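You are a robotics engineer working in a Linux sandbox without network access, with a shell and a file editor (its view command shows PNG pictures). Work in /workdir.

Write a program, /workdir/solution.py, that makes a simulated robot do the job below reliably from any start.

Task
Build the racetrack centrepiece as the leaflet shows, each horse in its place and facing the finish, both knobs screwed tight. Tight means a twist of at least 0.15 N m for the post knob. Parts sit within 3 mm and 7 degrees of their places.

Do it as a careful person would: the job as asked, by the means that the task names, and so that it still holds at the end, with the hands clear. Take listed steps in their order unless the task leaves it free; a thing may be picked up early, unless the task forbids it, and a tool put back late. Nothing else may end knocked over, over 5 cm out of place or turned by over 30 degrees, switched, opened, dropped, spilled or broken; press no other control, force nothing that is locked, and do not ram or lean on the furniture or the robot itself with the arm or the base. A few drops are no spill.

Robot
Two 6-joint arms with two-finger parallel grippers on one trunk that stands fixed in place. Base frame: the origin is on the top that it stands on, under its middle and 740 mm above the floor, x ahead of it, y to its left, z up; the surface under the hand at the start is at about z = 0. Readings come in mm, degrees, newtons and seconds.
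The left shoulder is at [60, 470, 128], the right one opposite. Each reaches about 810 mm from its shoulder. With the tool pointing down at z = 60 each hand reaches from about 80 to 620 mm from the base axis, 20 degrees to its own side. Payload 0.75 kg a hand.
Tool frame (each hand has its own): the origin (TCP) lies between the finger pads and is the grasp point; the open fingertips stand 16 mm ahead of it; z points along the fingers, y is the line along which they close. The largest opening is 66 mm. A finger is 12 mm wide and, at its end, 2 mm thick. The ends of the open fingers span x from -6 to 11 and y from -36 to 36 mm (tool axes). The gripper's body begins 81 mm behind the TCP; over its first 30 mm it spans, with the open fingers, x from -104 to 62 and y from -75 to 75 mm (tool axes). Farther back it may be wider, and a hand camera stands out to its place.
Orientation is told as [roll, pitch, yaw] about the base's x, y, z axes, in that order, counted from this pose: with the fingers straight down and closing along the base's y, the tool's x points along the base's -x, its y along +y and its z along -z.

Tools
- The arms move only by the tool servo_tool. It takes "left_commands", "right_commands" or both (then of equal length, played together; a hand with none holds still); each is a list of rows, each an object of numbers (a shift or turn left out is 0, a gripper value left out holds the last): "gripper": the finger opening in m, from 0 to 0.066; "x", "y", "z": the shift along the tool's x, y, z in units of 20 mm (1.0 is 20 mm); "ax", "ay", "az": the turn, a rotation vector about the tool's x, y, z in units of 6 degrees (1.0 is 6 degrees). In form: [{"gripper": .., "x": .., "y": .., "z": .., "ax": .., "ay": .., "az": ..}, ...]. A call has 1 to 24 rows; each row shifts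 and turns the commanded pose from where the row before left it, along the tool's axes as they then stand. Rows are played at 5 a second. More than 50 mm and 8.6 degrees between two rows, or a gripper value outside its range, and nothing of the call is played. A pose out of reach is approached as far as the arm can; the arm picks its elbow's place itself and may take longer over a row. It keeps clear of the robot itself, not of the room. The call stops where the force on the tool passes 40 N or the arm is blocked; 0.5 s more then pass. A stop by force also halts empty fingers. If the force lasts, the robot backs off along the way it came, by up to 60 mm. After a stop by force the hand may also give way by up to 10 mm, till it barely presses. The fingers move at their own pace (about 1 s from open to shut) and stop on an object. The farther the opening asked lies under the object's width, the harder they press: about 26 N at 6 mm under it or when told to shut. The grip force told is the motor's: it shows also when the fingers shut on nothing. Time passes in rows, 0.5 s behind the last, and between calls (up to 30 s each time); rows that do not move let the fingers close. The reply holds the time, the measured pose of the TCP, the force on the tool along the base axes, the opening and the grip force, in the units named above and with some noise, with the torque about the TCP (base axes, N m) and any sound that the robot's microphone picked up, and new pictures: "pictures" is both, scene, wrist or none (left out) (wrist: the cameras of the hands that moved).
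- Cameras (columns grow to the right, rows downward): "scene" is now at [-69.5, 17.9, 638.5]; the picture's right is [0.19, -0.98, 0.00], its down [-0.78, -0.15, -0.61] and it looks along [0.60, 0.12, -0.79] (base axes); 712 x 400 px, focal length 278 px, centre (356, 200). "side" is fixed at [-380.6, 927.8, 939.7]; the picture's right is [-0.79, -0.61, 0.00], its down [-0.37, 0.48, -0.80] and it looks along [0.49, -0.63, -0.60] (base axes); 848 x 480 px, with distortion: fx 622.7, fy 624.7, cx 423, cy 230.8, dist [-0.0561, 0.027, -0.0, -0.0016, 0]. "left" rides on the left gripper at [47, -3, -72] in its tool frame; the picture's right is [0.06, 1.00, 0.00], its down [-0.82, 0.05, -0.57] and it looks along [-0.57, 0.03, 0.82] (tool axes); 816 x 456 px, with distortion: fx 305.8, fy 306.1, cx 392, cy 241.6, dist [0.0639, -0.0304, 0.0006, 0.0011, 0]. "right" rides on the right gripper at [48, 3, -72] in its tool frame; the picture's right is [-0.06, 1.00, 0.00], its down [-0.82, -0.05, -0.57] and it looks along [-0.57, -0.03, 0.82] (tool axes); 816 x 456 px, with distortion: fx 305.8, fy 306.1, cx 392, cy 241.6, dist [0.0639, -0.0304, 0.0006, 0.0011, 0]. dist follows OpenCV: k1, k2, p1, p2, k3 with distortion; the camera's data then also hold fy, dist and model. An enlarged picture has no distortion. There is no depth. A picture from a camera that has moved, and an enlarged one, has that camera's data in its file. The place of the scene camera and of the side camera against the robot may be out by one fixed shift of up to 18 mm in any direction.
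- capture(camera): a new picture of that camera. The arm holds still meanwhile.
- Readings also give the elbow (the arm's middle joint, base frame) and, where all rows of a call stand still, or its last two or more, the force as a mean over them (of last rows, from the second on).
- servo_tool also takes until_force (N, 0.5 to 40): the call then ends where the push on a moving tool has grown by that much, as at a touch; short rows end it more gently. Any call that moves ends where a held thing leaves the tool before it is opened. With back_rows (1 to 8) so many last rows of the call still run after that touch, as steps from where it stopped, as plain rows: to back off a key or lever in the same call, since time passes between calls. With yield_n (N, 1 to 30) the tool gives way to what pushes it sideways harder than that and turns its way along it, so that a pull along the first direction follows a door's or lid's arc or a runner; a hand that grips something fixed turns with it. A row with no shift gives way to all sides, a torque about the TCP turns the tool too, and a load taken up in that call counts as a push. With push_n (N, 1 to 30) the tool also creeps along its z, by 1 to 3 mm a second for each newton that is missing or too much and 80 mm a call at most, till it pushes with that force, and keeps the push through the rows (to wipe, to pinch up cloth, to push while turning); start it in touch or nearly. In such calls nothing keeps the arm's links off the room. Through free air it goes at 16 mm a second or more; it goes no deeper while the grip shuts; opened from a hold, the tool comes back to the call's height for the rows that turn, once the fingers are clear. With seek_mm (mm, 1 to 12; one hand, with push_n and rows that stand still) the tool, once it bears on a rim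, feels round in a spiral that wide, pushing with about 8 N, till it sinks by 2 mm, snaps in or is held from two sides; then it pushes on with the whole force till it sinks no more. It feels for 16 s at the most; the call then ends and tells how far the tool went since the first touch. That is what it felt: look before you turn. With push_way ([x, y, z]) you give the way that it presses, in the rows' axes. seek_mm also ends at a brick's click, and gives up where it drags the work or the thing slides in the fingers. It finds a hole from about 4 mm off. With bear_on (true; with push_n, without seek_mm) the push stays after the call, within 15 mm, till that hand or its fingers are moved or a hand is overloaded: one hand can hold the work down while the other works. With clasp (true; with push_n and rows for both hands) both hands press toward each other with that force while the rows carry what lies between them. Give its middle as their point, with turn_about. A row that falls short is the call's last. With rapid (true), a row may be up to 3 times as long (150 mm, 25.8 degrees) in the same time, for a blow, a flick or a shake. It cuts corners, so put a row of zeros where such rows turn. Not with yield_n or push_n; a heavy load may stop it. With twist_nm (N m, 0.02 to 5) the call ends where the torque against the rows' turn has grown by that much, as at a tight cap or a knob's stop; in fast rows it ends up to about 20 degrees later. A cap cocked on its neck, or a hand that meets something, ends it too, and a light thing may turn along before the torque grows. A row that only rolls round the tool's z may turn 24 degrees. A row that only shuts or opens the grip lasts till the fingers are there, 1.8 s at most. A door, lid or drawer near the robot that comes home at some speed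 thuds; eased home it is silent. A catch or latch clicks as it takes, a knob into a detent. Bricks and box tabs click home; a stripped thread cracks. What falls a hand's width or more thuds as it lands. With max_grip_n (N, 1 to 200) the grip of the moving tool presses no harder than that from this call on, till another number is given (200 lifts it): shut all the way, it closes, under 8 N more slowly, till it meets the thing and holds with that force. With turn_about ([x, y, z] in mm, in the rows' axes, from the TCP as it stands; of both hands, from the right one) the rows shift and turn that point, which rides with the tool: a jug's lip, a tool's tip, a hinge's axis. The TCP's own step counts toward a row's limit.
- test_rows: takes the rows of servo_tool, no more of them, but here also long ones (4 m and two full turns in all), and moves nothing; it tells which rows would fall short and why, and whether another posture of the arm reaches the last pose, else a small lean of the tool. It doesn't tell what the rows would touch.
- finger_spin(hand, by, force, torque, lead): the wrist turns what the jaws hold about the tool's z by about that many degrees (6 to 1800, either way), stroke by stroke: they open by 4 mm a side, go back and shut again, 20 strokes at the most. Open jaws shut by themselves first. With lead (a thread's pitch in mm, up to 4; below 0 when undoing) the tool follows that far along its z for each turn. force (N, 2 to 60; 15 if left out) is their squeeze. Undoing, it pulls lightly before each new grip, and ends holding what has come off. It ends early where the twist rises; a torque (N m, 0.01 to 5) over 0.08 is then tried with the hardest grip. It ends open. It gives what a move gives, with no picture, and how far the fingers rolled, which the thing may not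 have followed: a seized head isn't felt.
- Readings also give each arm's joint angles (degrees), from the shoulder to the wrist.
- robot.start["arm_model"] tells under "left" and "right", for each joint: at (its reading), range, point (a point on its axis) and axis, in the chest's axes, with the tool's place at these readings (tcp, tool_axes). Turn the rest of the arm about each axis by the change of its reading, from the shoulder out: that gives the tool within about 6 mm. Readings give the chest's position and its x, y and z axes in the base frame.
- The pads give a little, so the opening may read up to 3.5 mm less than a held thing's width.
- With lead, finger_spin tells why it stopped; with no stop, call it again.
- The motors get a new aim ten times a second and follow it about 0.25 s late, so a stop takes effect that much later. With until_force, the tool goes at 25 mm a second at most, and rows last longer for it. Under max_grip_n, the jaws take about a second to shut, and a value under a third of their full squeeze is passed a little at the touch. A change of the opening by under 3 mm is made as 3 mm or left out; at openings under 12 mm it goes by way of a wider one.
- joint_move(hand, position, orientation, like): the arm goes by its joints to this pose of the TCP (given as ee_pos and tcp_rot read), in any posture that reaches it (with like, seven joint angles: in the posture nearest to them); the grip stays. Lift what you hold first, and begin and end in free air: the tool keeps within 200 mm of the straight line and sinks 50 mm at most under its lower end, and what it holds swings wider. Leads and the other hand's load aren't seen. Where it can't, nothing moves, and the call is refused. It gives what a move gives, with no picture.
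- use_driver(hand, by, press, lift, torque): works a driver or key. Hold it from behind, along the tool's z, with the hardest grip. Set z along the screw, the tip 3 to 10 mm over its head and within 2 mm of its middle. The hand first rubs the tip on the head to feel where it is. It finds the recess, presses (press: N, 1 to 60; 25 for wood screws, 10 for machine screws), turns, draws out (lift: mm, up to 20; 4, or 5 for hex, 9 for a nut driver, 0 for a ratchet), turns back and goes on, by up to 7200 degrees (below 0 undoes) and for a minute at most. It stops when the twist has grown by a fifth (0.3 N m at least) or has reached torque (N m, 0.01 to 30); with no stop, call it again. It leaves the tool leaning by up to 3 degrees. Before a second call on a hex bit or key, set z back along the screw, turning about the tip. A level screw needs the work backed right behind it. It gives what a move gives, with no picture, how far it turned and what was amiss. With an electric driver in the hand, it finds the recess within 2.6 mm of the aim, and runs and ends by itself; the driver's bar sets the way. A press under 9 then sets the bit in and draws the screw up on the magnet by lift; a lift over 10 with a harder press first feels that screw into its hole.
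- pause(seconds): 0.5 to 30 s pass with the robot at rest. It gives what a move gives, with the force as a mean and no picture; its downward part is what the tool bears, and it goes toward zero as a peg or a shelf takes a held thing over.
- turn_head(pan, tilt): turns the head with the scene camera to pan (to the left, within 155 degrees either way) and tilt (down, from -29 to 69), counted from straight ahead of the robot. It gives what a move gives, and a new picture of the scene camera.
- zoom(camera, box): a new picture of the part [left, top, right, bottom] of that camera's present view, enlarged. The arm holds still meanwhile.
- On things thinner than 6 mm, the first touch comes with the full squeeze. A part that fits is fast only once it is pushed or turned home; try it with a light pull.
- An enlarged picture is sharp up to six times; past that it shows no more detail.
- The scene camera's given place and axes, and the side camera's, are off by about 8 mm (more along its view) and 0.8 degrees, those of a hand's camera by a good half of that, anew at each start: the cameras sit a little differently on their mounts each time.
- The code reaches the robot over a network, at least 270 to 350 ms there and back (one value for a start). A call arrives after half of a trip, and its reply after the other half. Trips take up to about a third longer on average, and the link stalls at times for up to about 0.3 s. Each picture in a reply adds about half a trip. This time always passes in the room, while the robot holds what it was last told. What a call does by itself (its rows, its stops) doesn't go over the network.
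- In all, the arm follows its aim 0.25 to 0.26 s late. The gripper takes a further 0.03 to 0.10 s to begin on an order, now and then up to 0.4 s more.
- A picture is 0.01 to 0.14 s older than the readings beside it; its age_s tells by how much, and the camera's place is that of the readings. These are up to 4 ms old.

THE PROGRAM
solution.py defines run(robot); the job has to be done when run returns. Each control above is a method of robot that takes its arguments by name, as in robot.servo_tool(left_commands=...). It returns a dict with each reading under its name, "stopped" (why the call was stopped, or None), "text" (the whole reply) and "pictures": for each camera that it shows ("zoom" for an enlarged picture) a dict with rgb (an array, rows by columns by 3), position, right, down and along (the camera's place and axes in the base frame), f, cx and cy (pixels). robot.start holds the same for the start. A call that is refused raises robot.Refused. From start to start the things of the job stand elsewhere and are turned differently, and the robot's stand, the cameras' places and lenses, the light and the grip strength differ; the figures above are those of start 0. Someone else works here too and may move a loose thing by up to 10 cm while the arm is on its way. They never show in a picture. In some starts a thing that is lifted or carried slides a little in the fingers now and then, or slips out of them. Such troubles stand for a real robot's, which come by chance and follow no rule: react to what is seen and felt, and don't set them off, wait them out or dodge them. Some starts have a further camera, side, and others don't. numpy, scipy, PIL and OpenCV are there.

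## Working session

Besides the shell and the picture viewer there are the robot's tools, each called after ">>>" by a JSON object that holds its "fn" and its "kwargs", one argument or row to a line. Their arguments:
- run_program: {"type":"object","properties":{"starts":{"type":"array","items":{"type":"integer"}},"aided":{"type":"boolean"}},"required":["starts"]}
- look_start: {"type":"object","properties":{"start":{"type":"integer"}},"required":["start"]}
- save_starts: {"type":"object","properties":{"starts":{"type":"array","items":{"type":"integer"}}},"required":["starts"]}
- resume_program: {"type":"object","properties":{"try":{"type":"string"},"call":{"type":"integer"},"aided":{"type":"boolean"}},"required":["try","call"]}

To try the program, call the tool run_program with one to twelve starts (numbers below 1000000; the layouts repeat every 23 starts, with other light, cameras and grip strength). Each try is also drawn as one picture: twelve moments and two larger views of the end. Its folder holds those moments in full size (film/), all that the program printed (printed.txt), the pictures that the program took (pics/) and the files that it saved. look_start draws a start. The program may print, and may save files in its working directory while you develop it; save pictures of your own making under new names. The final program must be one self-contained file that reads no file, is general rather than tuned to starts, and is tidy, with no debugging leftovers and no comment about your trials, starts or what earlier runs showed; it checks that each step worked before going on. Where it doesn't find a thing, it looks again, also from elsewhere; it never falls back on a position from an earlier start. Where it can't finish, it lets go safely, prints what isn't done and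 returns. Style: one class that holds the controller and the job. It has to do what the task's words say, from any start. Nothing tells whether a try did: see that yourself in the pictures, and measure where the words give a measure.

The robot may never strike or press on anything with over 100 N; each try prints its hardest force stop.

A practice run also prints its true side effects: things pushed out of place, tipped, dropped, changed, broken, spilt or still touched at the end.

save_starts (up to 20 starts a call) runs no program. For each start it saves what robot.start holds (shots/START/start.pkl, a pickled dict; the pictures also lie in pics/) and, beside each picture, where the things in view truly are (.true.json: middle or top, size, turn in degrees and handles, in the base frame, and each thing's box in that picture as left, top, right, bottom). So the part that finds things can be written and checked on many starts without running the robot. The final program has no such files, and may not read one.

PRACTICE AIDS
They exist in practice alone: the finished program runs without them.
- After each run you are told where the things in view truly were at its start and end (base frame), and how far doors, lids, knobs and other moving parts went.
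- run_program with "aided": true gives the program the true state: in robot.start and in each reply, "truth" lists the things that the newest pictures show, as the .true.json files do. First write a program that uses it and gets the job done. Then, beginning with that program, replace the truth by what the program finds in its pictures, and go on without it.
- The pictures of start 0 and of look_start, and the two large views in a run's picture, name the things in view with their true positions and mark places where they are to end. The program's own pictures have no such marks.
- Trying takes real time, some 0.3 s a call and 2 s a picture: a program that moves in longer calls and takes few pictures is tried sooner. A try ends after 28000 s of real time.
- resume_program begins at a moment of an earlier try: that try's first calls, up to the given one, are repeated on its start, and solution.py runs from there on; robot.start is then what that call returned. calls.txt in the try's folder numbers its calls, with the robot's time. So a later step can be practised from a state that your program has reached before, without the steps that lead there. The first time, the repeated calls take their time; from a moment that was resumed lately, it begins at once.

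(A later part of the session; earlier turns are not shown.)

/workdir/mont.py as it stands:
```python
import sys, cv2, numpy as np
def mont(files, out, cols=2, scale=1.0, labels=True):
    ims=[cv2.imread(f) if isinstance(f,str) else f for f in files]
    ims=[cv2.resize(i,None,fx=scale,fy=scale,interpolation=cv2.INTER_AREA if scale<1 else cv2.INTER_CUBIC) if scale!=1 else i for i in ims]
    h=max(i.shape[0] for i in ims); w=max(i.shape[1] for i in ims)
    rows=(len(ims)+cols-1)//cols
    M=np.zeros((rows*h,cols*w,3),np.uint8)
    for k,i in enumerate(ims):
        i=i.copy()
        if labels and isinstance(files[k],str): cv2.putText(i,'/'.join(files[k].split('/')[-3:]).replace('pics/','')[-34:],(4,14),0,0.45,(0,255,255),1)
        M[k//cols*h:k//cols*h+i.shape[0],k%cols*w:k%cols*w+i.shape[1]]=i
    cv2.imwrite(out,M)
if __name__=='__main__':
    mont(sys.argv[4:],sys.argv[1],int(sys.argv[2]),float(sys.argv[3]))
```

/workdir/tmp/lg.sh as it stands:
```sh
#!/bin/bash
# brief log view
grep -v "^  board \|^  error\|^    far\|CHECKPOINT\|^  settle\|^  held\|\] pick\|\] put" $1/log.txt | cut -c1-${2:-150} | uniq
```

```bash
cd /workdir && echo ==34; tmp/lg.sh runs/020_start34 130 | sed -n '/PICK knob/,$p' | grep -v "^  knob" | head -75; echo ==26; tmp/lg.sh runs/020_start26 150 | grep -v sighting | tail -8;  grep "^\[.*'" runs/020_start2[46]/log.txt; echo ==24; tmp/lg.sh runs/020_start24 150 | sed -n '/PICK knob/,$p' | head -30
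```

```text
==34
[128] PICK knob left slant 12 cost 21.5 at [493.97 685.29  13.31] t 249.0
  look knob 0.19 1.00 [ 0.13  5.13 -0.57 12.25  0.    0.64]
  search 0.53 [  0. -14. -13. -64.   0.  -3.] 0.29 [ 0.  5. -1. 15.  0.  1.]
[133] PICK knob left slant 48 cost 20.7 at [494.76 665.66  13.76] t 263.5
  look knob 0.19 1.00 [-0.1  -3.58 -1.09 -3.81  0.   -0.2 ]
  search 0.41 [ -0.  13. -19. 158.   0.   8.] 0.32 [ -2.   9.  35. 167.  -0.   9.]
TROUBLE the knob is not where it was
[148] PICK knob left slant 48 cost 21.6 at [262.89 409.35  12.76] t 276.5
  look knob 0.81 1.00 [ 1.45 -0.16 -3.51 -1.2  -0.   -0.06]
  search 0.93 [ 2. -0. -5. -2. -0. -0.] 0.83 [ 2. -0. -4. -1. -0. -0.]
  grip 23.0 of 25
[158] MOVE left cost 14.7 [150.  60.   0.] t 301.3
  put 0.90 [(102, 0.9)] [ 0.03  0.43 -3.46 -0.07 -1.39  0.04]
  truth [153.0, 57.0, 16.0] -105.0 0 want [150.   60.   15.5]
[167] PICK knob left slant 15 cost 9.8 at [150.  60.   0.] t 318.6
  look knob 0.87 1.00 [-1.33  0.25 -0.98  0.    0.    0.  ]
  grip 23.2 of 25
[174] MOVE left cost 9.9 goal t 330.2
  stud 0.73 [(22, 0.76), (35, 0.61), (37, 0.81)] [0.37 0.27 0.  ] [0.19 0.2 ]
  [180] OFF miss 1.45 height 22.27 [-1.46  0.92 22.25 -0.9  -0.35  0.46]
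  dip [0.41 0.21 8.23] [6.6, -8.9, 4.2]
  stud 0.70 [(7, 0.71), (14, 0.69)] [-0.17  0.32  0.  ] [0.34 0.56]
  [185] OFF miss 1.12 height 7.00 [-0.24 -1.13  6.99  0.8  -1.19  0.21]
  catch 60 [-0.35 -0.36 -0.44] [-8.8, 7.5, -2.4]
  put 0.80 [(112, 0.79), (95, 0.69), (124, 0.88)] [-0.34 -0.42 -0.34  0.23 -0.77  0.33]
  truth [442.0, 31.0, 152.0] -153.0 0 want [437.2  33.4 145.4]
[191] TIGHTEN left 16.0 0.0 102.0 t 350.5
  wind 102 [0.   0.06 0.05 0.05 0.09 0.05 0.07] [-1.28  2.68 27.83] 23.2
  wind 102 [ 0.05  0.07  0.02 -0.    0.02  0.06  0.09  0.07] [ 0.33  2.96 26.97] 22.6
  wind 102 [0.09 0.07 0.02 0.05 0.07 0.03 0.01 0.07] [ 0.41  3.18 25.25] 23.0
  wind 102 [ 0.01  0.07 -0.01  0.03  0.08  0.08  0.09  0.06] [-0.55  3.03 25.78] 22.9
  wind 102 [ 0.09  0.06 -0.01  0.05  0.04  0.07  0.03  0.07] [ 0.31  3.06 25.56] 22.4
  wind 102 [0.03 0.07 0.02 0.02 0.   0.02 0.08 0.03] [ 0.43  3.08 25.68] 23.2
  wind 102 [ 0.08  0.03  0.04 -0.    0.02  0.05  0.01  0.01] [ 0.13  3.94 24.78] 22.6
  wind 102 [ 0.01  0.01  0.03 -0.01  0.05  0.02  0.04 -0.  ] [-0.16  3.83 25.59] 22.6
  wind 102 [ 0.04 -0.    0.05  0.03  0.03  0.07  0.07  0.02] [-0.38  3.08 26.86] 23.2
  wind 102 [ 0.07  0.02  0.04 -0.03 -0.01  0.05  0.05  0.04] [ 0.64  3.4  26.27] 22.6
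  wind 102 [ 0.05  0.04 -0.01  0.01  0.04  0.04  0.04  0.07] [-0.27  3.46 26.85] 22.8
  wind 102 [ 0.04  0.07  0.   -0.03 -0.01  0.03  0.01  0.1 ] [ 0.04  3.   26.  ] 22.9
  wind 102 [0.01 0.1  0.03 0.01 0.07 0.05 0.03 0.05] [-0.13  2.56 25.59] 22.4
  wind 102 [ 0.03  0.05 -0.    0.03  0.04  0.02  0.03  0.07] [ 0.16  2.61 27.01] 22.9
  wind 102 [0.03 0.07 0.06 0.02 0.06 0.03 0.01 0.04] [-0.78  2.66 27.09] 23.0
  wind 102 [0.01 0.04 0.03 0.05 0.04 0.08 0.07 0.07] [-0.94  2.13 27.34] 22.6
  wind 102 [ 0.07  0.07  0.   -0.01  0.08  0.06  0.11  0.1 ] [-0.98  2.16 28.93] 23.2
  wind 102 [ 0.11  0.1  -0.01  0.01  0.04  0.05  0.08  0.1 ] [ 0.57  1.92 25.02] 22.6
  wind 102 [ 0.08  0.1   0.02 -0.01  0.05  0.05  0.04  0.04] [-0.74  2.81 27.08] 22.7
  wind 102 [ 0.04  0.04 -0.03 -0.01  0.03  0.03  0.04  0.07] [-0.01  2.91 25.65] 22.9
  wind 102 [0.04 0.07 0.01 0.03 0.04 0.09 0.2  0.27] [ 0.73  2.98 25.6 ] 22.4
  wind 15 [0.09 0.2  0.27 0.11 0.18 0.22 0.35 0.29] [-3.5   1.74 25.99] 22.4
  turned 2157.0 True
  put 0.77 [(86, 0.62), (55, 0.82), (86, 0.83)] [ 0.12 -0.38  1.06 -0.29 -0.15  0.05]
TROUBLE no knob was found within reach
FAIL the knob is not in its place
real 1143 cpu 59
==26
  [95] OFF miss 0.75 height 5.82 [ 0.67 -0.07  5.78 -0.09 -0.31  0.06]
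  push [ 0.35 -0.36  0.75] [1.2, -0.1, 11.8]
  [99] OFF miss 0.27 height 0.71 [ 0.15 -0.13  0.69 -0.26 -0.12  0.17]
  put 0.76 [(169, 0.8), (117, 0.78), (209, 0.72)] [ 0.08 -0.17  0.71  0.   -0.05  0.47]
  truth [273.0, 73.0, 75.0] 177.0 0 want [273.6  71.9  75. ]
TROUBLE no banner was found within reach
FAIL the banner is not in its place
real 299 cpu 47
runs/020_start24/log.txt:['bush']
==24
[121] PICK knob left slant 27 cost 16.0 at [640.43 455.36  12.98] t 225.1
  look knob 0.03 1.00 [ 0.11  2.24 -0.29  3.66 -0.    0.19]
  search 0.13 [ 0.  2. -0.  4.  0.  0.]
TROUBLE the knob is not where it was
[138] PICK knob left slant 12 cost 17.2 at [593.46 425.47  13.6 ] t 244.2
  look knob 0.33 1.00 [-0.5   0.16  5.57 -2.24  0.   -0.12]
  search 0.47 [  -2.  -18.   21. -107.   -0.   -6.] 0.43 [-0.  0.  6. -1.  0. -0.]
TROUBLE the knob is not where it was
[153] PICK knob left slant 12 cost 17.2 at [593.47 425.48  13.61] t 262.2
  look knob 0.45 1.00 [ 0.53  3.77 -3.49 10.23  0.    0.54]
  search 0.55 [ 0.  4. -4. 11.  0.  1.] 0.45 [ 1.  4. -3. 11. -0.  1.]
  grip 23.9 of 25
[161] MOVE left cost 16.3 handover t 282.4
  taker 0.64 [(59, 0.65)] [ 0.11  3.28  5.14  0.09 -0.05  0.07] [0.54 1.21 1.25 1.49 1.48 1.48]
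  REFUSED it found no way there; nothing moved
  grip 23.9 of 25
[176] MOVE right cost 11.7 [150. -60.   0.] t 309.9
  put 0.34 [(99, 0.34)] [ 3.21 -2.21 -1.94  0.56  0.83 -0.08]
  truth [333.0, 552.0, 12.0] 21.0 87 want [150.  -60.   15.5]
TROUBLE the knob does not sit
[196] PICK knob left slant 12 cost 16.8 at [157.78 -61.34  13.04] t 331.0
  look knob 0.76 1.00 [ 0.79  1.52 -0.74 -0.11  0.   -0.01]
  search 0.86 [ 1.  2. -0. -0.  0. -0.] 0.76 [ 1.  2. -1. -0.  0. -0.]
  grip 22.6 of 25
TROUBLE the knob is held awkwardly
FAIL the knob is not in its place
real 474 cpu 60
```

```bash
cd /workdir && ls runs/020_start24/v | tr '\n' ' ' | sed 's/.pkl//g' | cut -c500-; cat tmp/sv.py | head -50; cat tmp/r7.sh tmp/r12.sh
```

```text
_zleft 0126_left 0141_left 0156_left 0161_left 0164_left 0167_right 0176_right 0177_zscene 0180_right 0184_right 0199_left 0203_left 
import sys,pickle,cv2,json,glob; sys.path.insert(0,'.')
from lib import *
from mont import mont
np.set_printoptions(precision=2,suppress=True,linewidth=200)
def stitch(over,tiles,k=3):
    H,W=over.rgb.shape[:2]
    v=Record(rgb=np.zeros((H*k,W*k,3),np.uint8),pose=over.pose,focal=over.focal*k,centre=(over.centre+.5)*k-.5,dist=over.dist)
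    for t in tiles:
        s=v.focal/t.focal; M=np.c_[np.diag(s),v.centre-s*t.centre]
        cv2.warpAffine(t.rgb,M,(W*k,H*k),v.rgb,cv2.INTER_LINEAR,cv2.BORDER_TRANSPARENT)
    return v
def load(s):
    d=pickle.load(open(f'runs/007_start{s}/v_survey.pkl','rb')); d['big']=stitch(d['view'],d['tiles']); return d
def truth(s):
    T={}
    for f in glob.glob(f'shots/{s%23}/pics/*.true.json'):
        for t in json.load(open(f))['things']: T[(t['name'],tuple(t['centre']))]=t
    return list(T.values())
def top(v,B,xr,yr,s,z,grid=100):
    U,V=np.meshgrid(np.arange(xr[0],xr[1],1/s),np.arange(yr[1],yr[0],-1/s))
    P=np.stack([U,V,0*U+z],-1); uv=project(v,carry(B,P.reshape(-1,3))).reshape(U.shape+(2,)).astype(np.float32)
    im=cv2.remap(v.rgb[:,:,::-1],uv,None,cv2.INTER_LINEAR).copy()
    for x in range(int(np.ceil(xr[0]/grid))*grid,int(xr[1]),grid):
        X=int((x-xr[0])*s); im[:,X]=im[:,X]*0.6+np.array([100,100,0]); cv2.putText(im,str(x),(X+1,10),0,.33,(0,255,255),1)
    for y in range(int(np.ceil(yr[0]/grid))*grid,int(yr[1]),grid):
        Y=min(int((yr[1]-y)*s),im.shape[0]-1); im[Y]=im[Y]*0.6+np.array([100,100,0]); cv2.putText(im,str(y),(1,Y-1),0,.33,(0,255,255),1)
    return im
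if __name__=='__main__':
    ims=[]
    for s in (23,25,26,28,29,31):
        d=load(s); print(s,d['view'].rgb.shape,[(t.rgb.shape,t.focal,t.centre) for t in d['tiles'][:2]])
        ims.append(top(d['big'],d['board'],(-900,750),(-480,480),0.6,-19))
    mont(ims,'tmp/a.png',2)
export OMP_NUM_THREADS=1 OPENBLAS_NUM_THREADS=1
(python3 tmp/t7.py 23 24 25 26 27 28 > tmp/o1.txt 2>&1 &  python3 tmp/t7.py 29 30 31 32 33 > tmp/o2.txt 2>&1; wait); cat tmp/o1.txt tmp/o2.txt | sed 's/:0\./:/g'
export OMP_NUM_THREADS=1 OPENBLAS_NUM_THREADS=1
(python3 tmp/t12.py 23 24 25 26 27 28 > tmp/o1.txt 2>&1 &  python3 tmp/t12.py 29 30 31 32 33 > tmp/o2.txt 2>&1; wait); cat tmp/o1.txt tmp/o2.txt
```

```bash
cd /workdir && wc -l src/* exp/* dev.py 2>/dev/null; cat mk.sh mkx.sh; ls runs | tail -20
```

```text
    61 src/00_head.py
   131 src/01_geom.py
   249 src/02_shapes.py
   224 src/03_vision.py
   244 src/10_core.py
   184 src/20_calib.py
   135 src/30_plan.py
   120 src/40_find.py
   147 src/50_hold.py
   258 src/60_move.py
    91 src/65_screw.py
    57 src/70_job.py
    23 exp/common.py
    16 exp/e1.py
    23 exp/e10.py
     3 exp/e11.py
    39 exp/e12.py
    38 exp/e13.py
    25 exp/e2.py
    45 exp/e3.py
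    31 exp/e4.py
    11 exp/e5.py
    29 exp/e6.py
    15 exp/e7.py
    31 exp/e8.py
    13 exp/e9.py
    19 exp/k0.py
    44 exp/lib0.py
    62 exp/v0.py
    57 dev.py
  2425 total
#!/bin/bash
cd /workdir
cat $(ls src/*.py | grep -v 99_) > lib.py
if [ -z "$1" ]; then cat src/*.py > solution.py; else cat lib.py dev.py $1 > solution.py; fi
python3 -m py_compile solution.py
#!/bin/bash
cd /workdir; cat exp/common.py exp/$1.py > tmp/e.py; ./mk.sh tmp/e.py
011_start24
011_start31
011_start4
011_start6
012_start0
012_start4
013_start24
013_start27
013_start29
013_start31
014_start29
015_start29
016_start29
017_start29
018_start29
019_start29
020_start24
020_start26
020_start29
020_start34
```

```bash
cd /workdir && cat src/00_head.py src/01_geom.py src/02_shapes.py
```

```text
"""Builds the racetrack centrepiece with two soft arms."""
from functools import cache
from itertools import product
from types import SimpleNamespace as Record

import cv2
import numpy as np
from numpy.linalg import inv, norm
from scipy.optimize import least_squares
from scipy.spatial import ConvexHull
from scipy.spatial.transform import Rotation

HANDS = ("left", "right")
OTHER = {"left": "right", "right": "left"}
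TOOL_DOWN = np.diag([-1.0, 1.0, -1.0])
TOOL_ON_WRIST = np.array([[0.0, 0.0, 1.0], [0.0, 1.0, 0.0], [-1.0, 0.0, 0.0]])
JOINTS = [0, 1, 3, 4, 5, 6]
WIDEST = 66.0
FINGERTIPS = 16.0
APPROACH = 55.0
HOVER = 12.0
STATION_COST = 4.0
HANDOVER_COST = 4.5
HANDOVER_SLACK = 10.0
# A knob's thread: how high over its seat it begins, and its pitch.
THREAD = 7.6
PITCH = 1.25
KNOB_OPENING = 37.0
# Twists that the wrist reads, its own friction included: a knob meets its seat, is tight, is well tight.
SEATING, TIGHT, WELL_TIGHT = 0.1, 0.2, 0.255
# Clearances: fingers to floors and to things, palm and links to floors and to things, the arm to itself.
LEAST_ROOM = np.array([1.5, 1.5, 8.0, 8.0, 3.0])
GOOD_ROOM = np.array([4.5, 7.0, 25.0, 25.0, 14.0])

# Ways in which a part may have shifted between the fingers: along the tool's x and z, and about its y.
SLIPS = np.array([(x, 0, z, 0, swing, 0) for swing in (0, -12, 12) for x, z in ((0, 0), (-7, 0), (7, 0), (0, -7), (0, 7))])

# Board frame: origin on the top face midway between the two post sockets,
# x along the track towards the finish, y towards the infield.
BOARD_HEIGHT = 20.0
TRAY_HEIGHT = 18.0
PEG = 11.0
BOARD_X = (-310.0, 50.0)
BOARD_Y = (-108.0, 150.0)
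TRACK_Y = 72.0
WORK_X = (-760.0, 570.0)
WORK_Y = (-410.0, 385.0)
HOLES = np.array([
    (-230, 126), (-150, 126), (-70, 126), (-283, 85), (-193, 85), (-148, 85), (-58, 85),
    (-177, 53), (-143, 53), (-272, 18), (-238, 18), (-82, -17), (-48, -17), (-202, -52),
    (-168, -52), (-283, -85), (-193, -85), (-148, -85), (-58, -85), (0, 85), (0, -85)], float)
HOLES = np.c_[HOLES, np.zeros(len(HOLES))]


class Trouble(Exception):
    """A step did not work out; lost names a part whose pose can no longer be trusted."""

    def __init__(self, message, lost=None):
        super().__init__(message)
        self.lost = lost


# ---------------------------------------------------------------- rigid motions (mm, degrees)

def frame(rotation=np.eye(3), origin=(0, 0, 0)):
    rotation = np.asarray(rotation, float)
    out = np.zeros(np.broadcast_shapes(rotation.shape[:-2], np.shape(origin)[:-1]) + (4, 4))
    out[..., :3, :3] = rotation
    out[..., :3, 3] = origin
    out[..., 3, 3] = 1
    return out


def turn(axis, degrees):
    """Rotation matrices about the x (0), y (1) or z (2) axis."""
    angle = np.radians(degrees)
    i, j = (axis + 1) % 3, (axis + 2) % 3
    out = np.zeros(np.shape(angle) + (3, 3))
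    out[..., axis, axis] = 1
    out[..., i, i] = out[..., j, j] = np.cos(angle)
    out[..., j, i] = np.sin(angle)
    out[..., i, j] = -np.sin(angle)
    return out


def shift(x=0.0, y=0.0, z=0.0):
    return frame(origin=(x, y, z))


def motion(step):
    """The frame for six numbers: a shift and a rotation vector."""
    step = np.asarray(step, float)
    return frame(Rotation.from_rotvec(step[..., 3:], degrees=True).as_matrix(), step[..., :3])


def amount(pose):
    """The six numbers of a frame."""
    vector = Rotation.from_matrix(pose[..., :3, :3]).as_rotvec(degrees=True)
    return np.concatenate([pose[..., :3, 3], vector], -1)


def carry(pose, points):
    return np.asarray(points, float) @ np.swapaxes(pose[..., :3, :3], -1, -2) + (
        pose[..., None, :3, 3] if pose.ndim > 2 else pose[:3, 3])


def unit(vector):
    vector = np.asarray(vector, float)
    return vector / np.maximum(norm(vector, axis=-1, keepdims=True), 1e-12)


def angle_between(a, b):
    return np.degrees(np.arccos(np.clip(np.sum(unit(a) * unit(b), -1), -1, 1)))


def heading(vector):
    return np.degrees(np.arctan2(vector[..., 1], vector[..., 0]))


def blend(start, end, shares):
    """Frames on the straight way between two frames."""
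    return start @ motion(np.outer(shares, amount(inv(start) @ end)))


# ---------------------------------------------------------------- cameras

def make_view(picture, pose):
    """A picture with its lens; pixel centres lie at whole numbers."""
    return Record(rgb=np.asarray(picture["rgb"]), pose=pose,
                  focal=np.array([picture["f"], picture.get("fy", picture["f"])], float),
                  centre=np.array([picture["cx"], picture["cy"]]) - 0.5,
                  dist=np.array(picture.get("dist", np.zeros(5)), float))


def told_pose(picture):
    u, _, vt = np.linalg.svd(np.array([picture["right"], picture["down"], picture["along"]], float).T)
    return frame(u @ vt, picture["position"])


def project(view, points, pose=None):
    pose = view.pose if pose is None else pose
    local = (np.asarray(points, float) - pose[:3, 3]) @ pose[:3, :3]
    depth = np.maximum(local[..., 2], 1e-3)
    x, y = local[..., 0] / depth, local[..., 1] / depth
    if view.dist.any():
        k1, k2, p1, p2, k3 = view.dist
        r2 = np.minimum(x * x + y * y, 2.6)
        gain = 1 + r2 * (k1 + r2 * (k2 + r2 * k3))
        x, y = (x * gain + 2 * p1 * x * y + p2 * (r2 + 2 * x * x),
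                y * gain + 2 * p2 * x * y + p1 * (r2 + 2 * y * y))
    return np.stack([x, y], -1) * view.focal + view.centre


def sight(view, pixels):
    """Unit rays through pixels, in the base frame."""
    flat = (np.asarray(pixels, float).reshape(-1, 2) - view.centre) / view.focal
    if view.dist.any():
        flat = cv2.undistortPointsIter(flat[:, None], np.eye(3), view.dist, None, None, (1, 20, 0))[:, 0]
    return unit(np.c_[flat, np.ones(len(flat))] @ view.pose[:3, :3].T)


def onto_level(view, pixels, height):
    rays = sight(view, pixels)
    reach = (height - view.pose[2, 3]) / np.minimum(rays[:, 2], -1e-3)
    return view.pose[:3, 3] + rays * reach[:, None]


def sample(image, pixels):
    """Interpolated values of an image at pixels of any shape."""
    flat = np.asarray(pixels, np.float32).reshape(-1, 2)
    count = len(flat)
    flat = np.pad(flat, ((0, -count % 256), (0, 0))).reshape(-1, 256, 2)
    values = cv2.remap(image, flat, None, cv2.INTER_LINEAR, borderMode=cv2.BORDER_REPLICATE)
    return values.reshape((-1,) + image.shape[2:])[:count].reshape(np.shape(pixels)[:-1] + image.shape[2:])


def in_picture(view, pixels, margin=0):
    size = np.array(view.rgb.shape[1::-1])
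    return np.all((pixels >= margin) & (pixels <= size - 1 - margin), -1)


def dark_spots(rgb, widest=31):
    """Centres of small dark blobs on a lighter ground."""
    value = cv2.GaussianBlur(rgb.max(2).astype(np.float32), (0, 0), 0.6)
    ground = cv2.morphologyEx(value, cv2.MORPH_CLOSE, np.ones((widest, widest), np.uint8))
    mask = (value < 0.58 * ground) & (ground > 35)
    _, _, stats, centres = cv2.connectedComponentsWithStats(mask.astype(np.uint8))
    left, top, width, height, area = stats[1:].T
    keep = ((area > 6) & (area < widest * widest) & (area > 0.45 * width * height) & (left > 0) & (top > 0)
            & (left + width < rgb.shape[1]) & (top + height < rgb.shape[0]))
    return centres[1:][keep]

# ---------------------------------------------------------------- shapes, as unions of convex solids

def block(xs, ys, zs):
    return np.array([(x, y, z) for x in xs for y in ys for z in zs], float)


def plate(profile, half):
    return np.array([(x, y, z) for x, z in profile for y in (-half, half)], float)


def lathe(profile, x=0.0, y=0.0, sides=20):
    ring = np.radians(np.arange(sides) * 360 / sides)
    gain = 2 / (1 + np.cos(np.pi / sides))
    return np.array([(x + gain * r * np.cos(a), y + gain * r * np.sin(a), z) for r, z in profile for a in ring])


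def peg(x=0.0):
    return "wood", lathe([(3, 0), (3, 1.3 - PEG), (1.7, -PEG)], x, sides=10)


def faces(points):
    """The outward planes of a convex solid."""
    planes = ConvexHull(points).equations
    return planes[np.sort(np.unique(planes.round(3) + 0.0, axis=0, return_index=True)[1])]


def bulk(points):
    """The planes of a simple solid, filled up to a common count, for collision checks."""
    planes = faces(points)
    return planes[np.arange(10) % len(planes)]


def make_shape(*solids, coarse=None):
    """A shape from (paint, corners) pairs; coarse gives simple solids round it in place of its bounding box."""
    edges, sides, paints = [], [], []
    for paint, points in solids:
        hull = ConvexHull(points)
        for facet, neighbours in enumerate(hull.neighbors):
            for corner, other in enumerate(neighbours):
                if facet < other and hull.equations[facet, :3] @ hull.equations[other, :3] < 0.99999:
                    edges.append(points[np.delete(hull.simplices[facet], corner)])
                    sides.append(hull.equations[[facet, other]])
                    paints.append(paint)
    planes = [faces(points) for _, points in solids]
    corners = np.concatenate([points for _, points in solids])
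    low, high = corners.min(0), corners.max(0)
    return Record(
        solids=[points for _, points in solids], coats=[paint for paint, _ in solids],
        corners=corners, middle=(low + high) / 2, radius=norm(high - low) / 2,
        edges=np.array(edges), sides=np.array(sides), paints=np.array(paints),
        planes=np.concatenate(planes), starts=np.cumsum([0] + [len(p) for p in planes[:-1]]),
        bulk=np.array([bulk(points) for points in coarse or [block(*zip(low, high))]]))


def depth_in(shape, points):
    """For each point and each of a shape's solids, about how far the point lies outside; below 0 inside."""
    return np.maximum.reduceat(points @ shape.planes[:, :3].T + shape.planes[:, 3], shape.starts, 1)


def simple_shape(paint, *solids):
    return make_shape(*[(paint, points) for points in solids], coarse=solids)


def skin(corners, spacing=15.0):
    """Points over the faces of a solid whose eight corners are in the order of a block's."""
    points = corners.reshape(2, 2, 2, 3)
    for axis in range(3):
        near, far = np.moveaxis(points, axis, 0)
        count = int(norm(far - near, axis=-1).max() / spacing) + 2
        points = np.moveaxis(np.linspace(near, far, count), 0, axis)
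    outside = np.ones(points.shape[:3], bool)
    outside[1:-1, 1:-1, 1:-1] = False
    return points[outside]


def finger_solids(opening):
    """Each finger as three tapering pieces; a section is z, its x range and its y range from the inner face's tip."""
    sections = [(FINGERTIPS, (-5.5, 7), (0, 2)), (-34, (-20, 23), (3.6, 24)), (-44, (-22, 31), (4.3, 32)),
                (-72, (-26, 33), (6.3, 33))]
    return [np.array([(s[1][i], side * (opening / 2 + s[2][j]), s[0]) for i in (0, 1) for j in (0, 1) for s in pair])
            for side in (-1, 1) for pair in zip(sections, sections[1:])]


PALM = [block((-26, 26), (-75, 75), (-112, -70)), block((-12, 12), (-12, 12), (-72, -58)),
        block((26, 62), (-16, 16), (-104, -68)), block((-104, -55), (-22, 22), (-140, -84)),
        block((-60, 34), (-34, 34), (-160, -108)), block((-32, 32), (-34, 34), (-225, -160))]
PALM_SKIN = [skin(solid, 18) for solid in PALM]
PALM_SHAPE = simple_shape("black", *PALM)


@cache
def fingers(opening):
    shape = simple_shape("black", *finger_solids(opening))
    shape.skins = [skin(solid, 6 if solid[:, 2].max() > 0 else 12) for solid in shape.solids]
    return shape


def gaps(solids, poses, groups, most=60.0):
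    """For each pose, the least distance from groups of points that ride with it to any of the solids."""
    least = np.full(len(poses), most)
    for points in groups:
        middle = (points.min(0) + points.max(0)) / 2
        rough = (solids[..., :3] @ carry(poses, middle[None])[:, 0].T + solids[..., 3:]).max(1).T
        pose, solid = np.nonzero(rough - norm(points - middle, axis=1).max() < least[:, None])
        planes = (solids[solid] @ poses[pose]).astype(np.float32)
        spots = np.c_[points, np.ones(len(points))].astype(np.float32).T
        heights = (planes.reshape(-1, 4) @ spots).reshape(len(pose), solids.shape[1], len(points))
        np.minimum.at(least, pose, heights.max(1).min(1))
    return least


def horse_shape(colour):
    pieces = [
        [(-39, 35.5), (-36, 38.5), (-23, 40), (-18.5, 38), (-22.5, 32.5), (-30, 31.5)],
        [(-37, 46.5), (-29.5, 41), (-27, 38), (-36, 38.5)],
        [(-22.5, 32.5), (-18.5, 38), (2, 37), (19, 31.5), (17.5, 20.5), (-13, 17), (-19, 20.5)],
        [(2, 37), (16, 46), (25, 47.5), (30, 46), (22.5, 36.5), (19, 31.5)],
        [(25, 47.5), (29.5, 52), (30, 46)],
        [(22.5, 36.5), (30, 46), (37, 37.5), (38.5, 35), (36, 31.5), (32, 32)],
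        [(17.5, 27), (24.5, 25), (22.5, 20), (17.5, 20.5)], [(24.5, 25), (37, 15.5), (35.5, 12), (22.5, 20)],
        [(10, 19), (17.5, 20.5), (20, 14), (14, 15)], [(20, 14), (11, 7.5), (8.5, 11), (14, 15)],
        [(-11, 17.5), (-13, 15.5), (-19, 13), (-23.5, 15), (-18.5, 18)], [(-19, 13), (-23.5, 7), (-27, 8), (-23.5, 15)],
        [(-22, 29), (-19, 20.5), (-28, 18.5), (-30, 23.5)], [(-28, 18.5), (-35, 13), (-38, 16), (-30, 23.5)]]
    return make_shape(*[(colour, plate(piece, 6)) for piece in pieces],
                      (colour, block((-30, 30), (-7, 7), (0, 6))), peg(-17), peg(17))


def make_grasps(shape, holds, edge_holds, twists):
    """Tool frames on a part, and the part's width at each; holds close along its y, edge holds along its z."""
    tools, widths = np.zeros((0, 4, 4)), []
    for roll, tilts, group in ((0, (-8, -4, 4, 8, *range(-180, 180, 15)), holds),
                               (90, [side + tilt for side in (0, 180) for tilt in (-30, -15, -7, 0, 7, 15, 30)], edge_holds)):
        for (x, z, width, depth), tilt, flip in product(group, tilts, (0, 180)):
            tool = frame(turn(0, roll) @ turn(1, tilt) @ turn(2, flip) @ TOOL_DOWN, (x, 0, z)) @ shift(z=depth - FINGERTIPS)
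            known = np.isclose(tools[:, None], twists @ tool).all((2, 3)).any()
            if not known and depth_in(shape, carry(tool, np.concatenate(PALM_SKIN))).min() > 7:
                tools = np.r_[tools, [tool]]
                widths.append(width)
    return tools, np.array(widths)


def make_kind(shape, paint, symmetry, sink=PEG, span=0, holds=(), edge_holds=(), rests=()):
    """A kind of part, whose frame stands on its seat, into which it sinks by so much at x = +-span.

    A hold is (x, z, width, depth of the fingertips); rests are the (axis, angle) turns by which it can lie,
    the usual one first."""
    coloured = np.concatenate([points for points, coat in zip(shape.solids, shape.coats) if coat == paint])
    spots = np.random.default_rng(0).uniform(coloured.min(0), coloured.max(0), (900, 3))
    twists = frame(turn(2, np.arange(symmetry) * 360 / symmetry))
    grasps, widths = make_grasps(shape, holds, edge_holds, twists)
    foot = -shape.corners[:, 2].min()
    return Record(shape=shape, paint=paint, symmetry=twists, round=symmetry > 4, sink=sink, foot=foot,
                  feet=np.array([(-span, 0, -foot), (span, 0, -foot)]), grasps=grasps, widths=widths,
                  core=spots[depth_in(shape, spots)[:, np.array(shape.coats) == paint].min(1) < 0][:120],
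                  rests=[turn(axis, angle) for axis, angle in rests])


UPRIGHT = (0, 0)
KINDS = {colour + " horse": make_kind(
    horse_shape(colour), colour, 1, span=17, holds=[(0, 26, 13, 4), (14, 29, 13, 4), (-15, 28, 13, 4)],
    edge_holds=[(-2, 18.7, 37, 3), (-2, 18.7, 37, 1.5)], rests=[UPRIGHT, (0, 88.5), (0, -88.5)])
    for colour in ("purple", "yellow", "blue", "red")}
KINDS["fence"] = make_kind(
    make_shape(("white", block((-58, 58), (-5, 5), (24, 34))), ("white", block((-45, 45), (-2.5, 2.5), (10, 15))),
               *[("white", block((x - 4.5, x + 4.5), (-4.5, 4.5), (0, 24))) for x in (-45, 45)], peg(-45), peg(45)),
    "white", 2, span=45, holds=[(x, 28, 10, 7) for x in (0, -20, 20)],
    edge_holds=[(x, 22, 24, 2.4) for x in (0, -25, 25)], rests=[UPRIGHT, (0, 90), (0, 180)])
KINDS["bush"] = make_kind(
    make_shape(("leaves", lathe([(10.5, 16), (13.2, 20), (14.7, 26), (13.4, 32), (9, 37.4), (1, 40.3)])),
               ("white", lathe([(10.8, 0), (12.4, 16)])), peg()),
    "leaves", 24, holds=[(0, 25, 29, 6)], rests=[UPRIGHT, (1, 82)])
KINDS["podium"] = make_kind(
    make_shape(("black", lathe([(19, 0), (19, 20)])), peg()),
    "black", 24, holds=[(0, 11, 38, 5)], rests=[UPRIGHT, (1, 32.5), (1, 180), (1, 90)])
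KINDS["trophy"] = make_kind(
    make_shape(("gold", lathe([(11, 0), (11, 6.5), (3, 10)])), ("gold", lathe([(3, 9), (3, 19)], sides=10)),
               ("gold", lathe([(4, 18), (10, 21.7), (12.5, 29.5), (13, 42)]))),
    "gold", 24, 6, holds=[(0, 34, 26, 6)], rests=[UPRIGHT, (1, 87), (1, 180)])
KINDS["post"] = make_kind(
    make_shape(("white", block((-8, 8), (-8, 8), (0, 84))), ("wood", block((-4.8, 4.8), (-4.8, 4.8), (-PEG, 0))),
               ("steel", lathe([(3, 84), (3, 118), (1.6, 120)], sides=10))),
    "white", 4, span=7, holds=[(0, 62, 16, 4), (0, 46, 16, 4), (0, 22, 16, 4)], rests=[UPRIGHT, (1, 90)])
KINDS["banner"] = make_kind(
    make_shape(("red", block((-96, 96), (-9, 9), (0, 26)))),
    "red", 2, 36, span=85, holds=[(x, 13, 18, 5) for x in (0, -30, 30)],
    edge_holds=[(x, 13, 26, 4) for x in (0, -45, 45)], rests=[UPRIGHT, (0, 90)])
KINDS["knob"] = make_kind(
    make_shape(("gold", lathe([(8, 11), (12, 13.5), (12.6, 24), (9, 29), (3, 31)])), ("gold", lathe([(8, 0), (8, 12)]))),
    "gold", 24, 10, holds=[(0, 20, 25, 6)], rests=[(1, 93), UPRIGHT, (1, 73)])



def swap_costs(kind, giver, width):
    """How awkward it is to take a part from fingers at the frame giver, for each of its twists and grasps."""
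    takers = inv(giver) @ kind.symmetry[:, None] @ kind.grasps
    angle = angle_between(takers[..., :3, 2], (0, 0, 1))
    cost = np.where((angle > 58) & (angle < 142), ((angle - 90) / 45) ** 2, np.inf)
    room = np.full(cost.shape, 9.0)
    for grip, (giver_slack, taker_slack) in product(np.unique(kind.widths), ((0, HANDOVER_SLACK), (HANDOVER_SLACK, 0))):
        pair = fingers(round(width + giver_slack)), fingers(round(grip + taker_slack))
        for back in (0, 20):
            poses = shift(z=back * (giver_slack > 0)) @ takers @ shift(z=-back * (taker_slack > 0))
            for one, other, relation in ((*pair, poses), (*pair[::-1], inv(poses))):
                live = np.isfinite(cost) & (kind.widths == grip) & (room > 2.5)
                solids = np.r_[one.bulk, PALM_SHAPE.bulk]
                room[live] = np.minimum(room[live], gaps(solids, relation[live], other.skins + PALM_SKIN, 9.0))
    return np.where(room > 2.5, cost + ((9 - room) / 3.5) ** 2, np.inf)


@cache
def swap_table(name):
    """The cost of handing a part over from each of its grasps to each other one."""
    kind = KINDS[name]
    coarse = Record(**{**vars(kind), "symmetry": kind.symmetry[::3 if kind.round else 1]})
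    return np.array([swap_costs(coarse, grasp, width).min(0) for grasp, width in zip(kind.grasps, kind.widths)])


# The leaflet's steps: each part with its place in the board's frame.
STEPS = [
    ("purple horse", (-255, 18, 0), 0), ("yellow horse", (-185, -52, 0), 0), ("blue horse", (-160, 53, 0), 0),
    ("red horse", (-65, -17, 0), 0), ("fence", (-103, 85, 0), 0), ("fence", (-103, -85, 0), 0),
    ("fence", (-238, 85, 0), 0), ("fence", (-238, -85, 0), 0), ("bush", (-230, 126, 0), 0), ("bush", (-70, 126, 0), 0),
    ("podium", (-150, 126, 0), 0), ("trophy", (-150, 126, 14), 0), ("post", (0, 85, 0), 0), ("post", (0, -85, 0), 0),
    ("banner", (0, 0, 84), 90), ("knob", (0, 85, 110), 0), ("knob", (0, -85, 110), 0)]
# Where the kit packs its white parts, in their tray's frame.
SLOTS = {"fence": [(30, y) for y in (-78, -28, 22, 72)], "post": [(-70, -53), (-70, 27)]}

BOARD = make_shape(("wood", block(BOARD_X, BOARD_Y, (-BOARD_HEIGHT, 0))))
GRASS = make_shape(*[("grass", block(BOARD_X, ys, (-0.1, 0))) for ys in ((BOARD_Y[0], -TRACK_Y), (TRACK_Y, BOARD_Y[1]))])
MOUTHS = make_shape(*[("dark", block((x - 5, x + 5), (y - 5, y + 5), (-0.1, 0)) if x == 0 else
                       lathe([(3.15, -0.1), (3.15, 0)], x, y, 10)) for x, y, _ in HOLES])
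STUD = make_shape(("steel", lathe([(3, 0.5), (3, 8), (1.6, 10)], sides=10)))
TRAY = make_kind(make_shape(("tray", block((-100, 100), (-100, 100), (-TRAY_HEIGHT, 0)))), "tray", 4, rests=[UPRIGHT])
LEAFLET = make_shape(("white", plate([(0, 0), (1, 0), (164, 281), (163, 282)], 210) @ turn(2, 90).T),
                     coarse=[plate([(-2, 0), (200, 0), (166, 284), (161, 284)], 211) @ turn(2, 90).T])
TABLE = simple_shape("table", block((-3000, 3000), (-3000, 3000), (-100, 0)))
# Kept clear, counted from the board: the wall behind it and the bench space of the kit beside it.
SURROUNDINGS = simple_shape(
    "table", block((-3000, 3000), (388, 600), (-20, 1500)), block((440, 900), (190, 400), (-20, 290)),
    lathe([(32, -20), (28, 175)], 487, 65, 8), lathe([(40, -20), (40, 0)], 493, -65, 8),
    lathe([(22, 0), (22, 190)], 493, -65, 8), block((570, 900), (-120, 130), (-20, 70)))
ARM_BASE = simple_shape("black", lathe([(110, 0), (110, 22)], sides=8), lathe([(72, 0), (66, 85)], sides=8),
                        lathe([(56, 0), (56, 165)], sides=8), block((-200, 0), (-70, 70), (0, 75)))
UPPER_ARM = simple_shape("black", block((-30, 330), (-42, 42), (-50, 50)))
FOREARM = simple_shape("black", block((-35, 325), (-42, 42), (-34, 34)))
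POLE = simple_shape("black", lathe([(52, 0), (52, 45)], 5, 0, 8),
                    np.r_[block((-25, 35), (-30, 30), (0,)), block((-90, -28), (-35, 35), (400,))],
                    np.r_[block((-90, -28), (-35, 35), (400,)), block((-130, -30), (-50, 50), (700,))])
```

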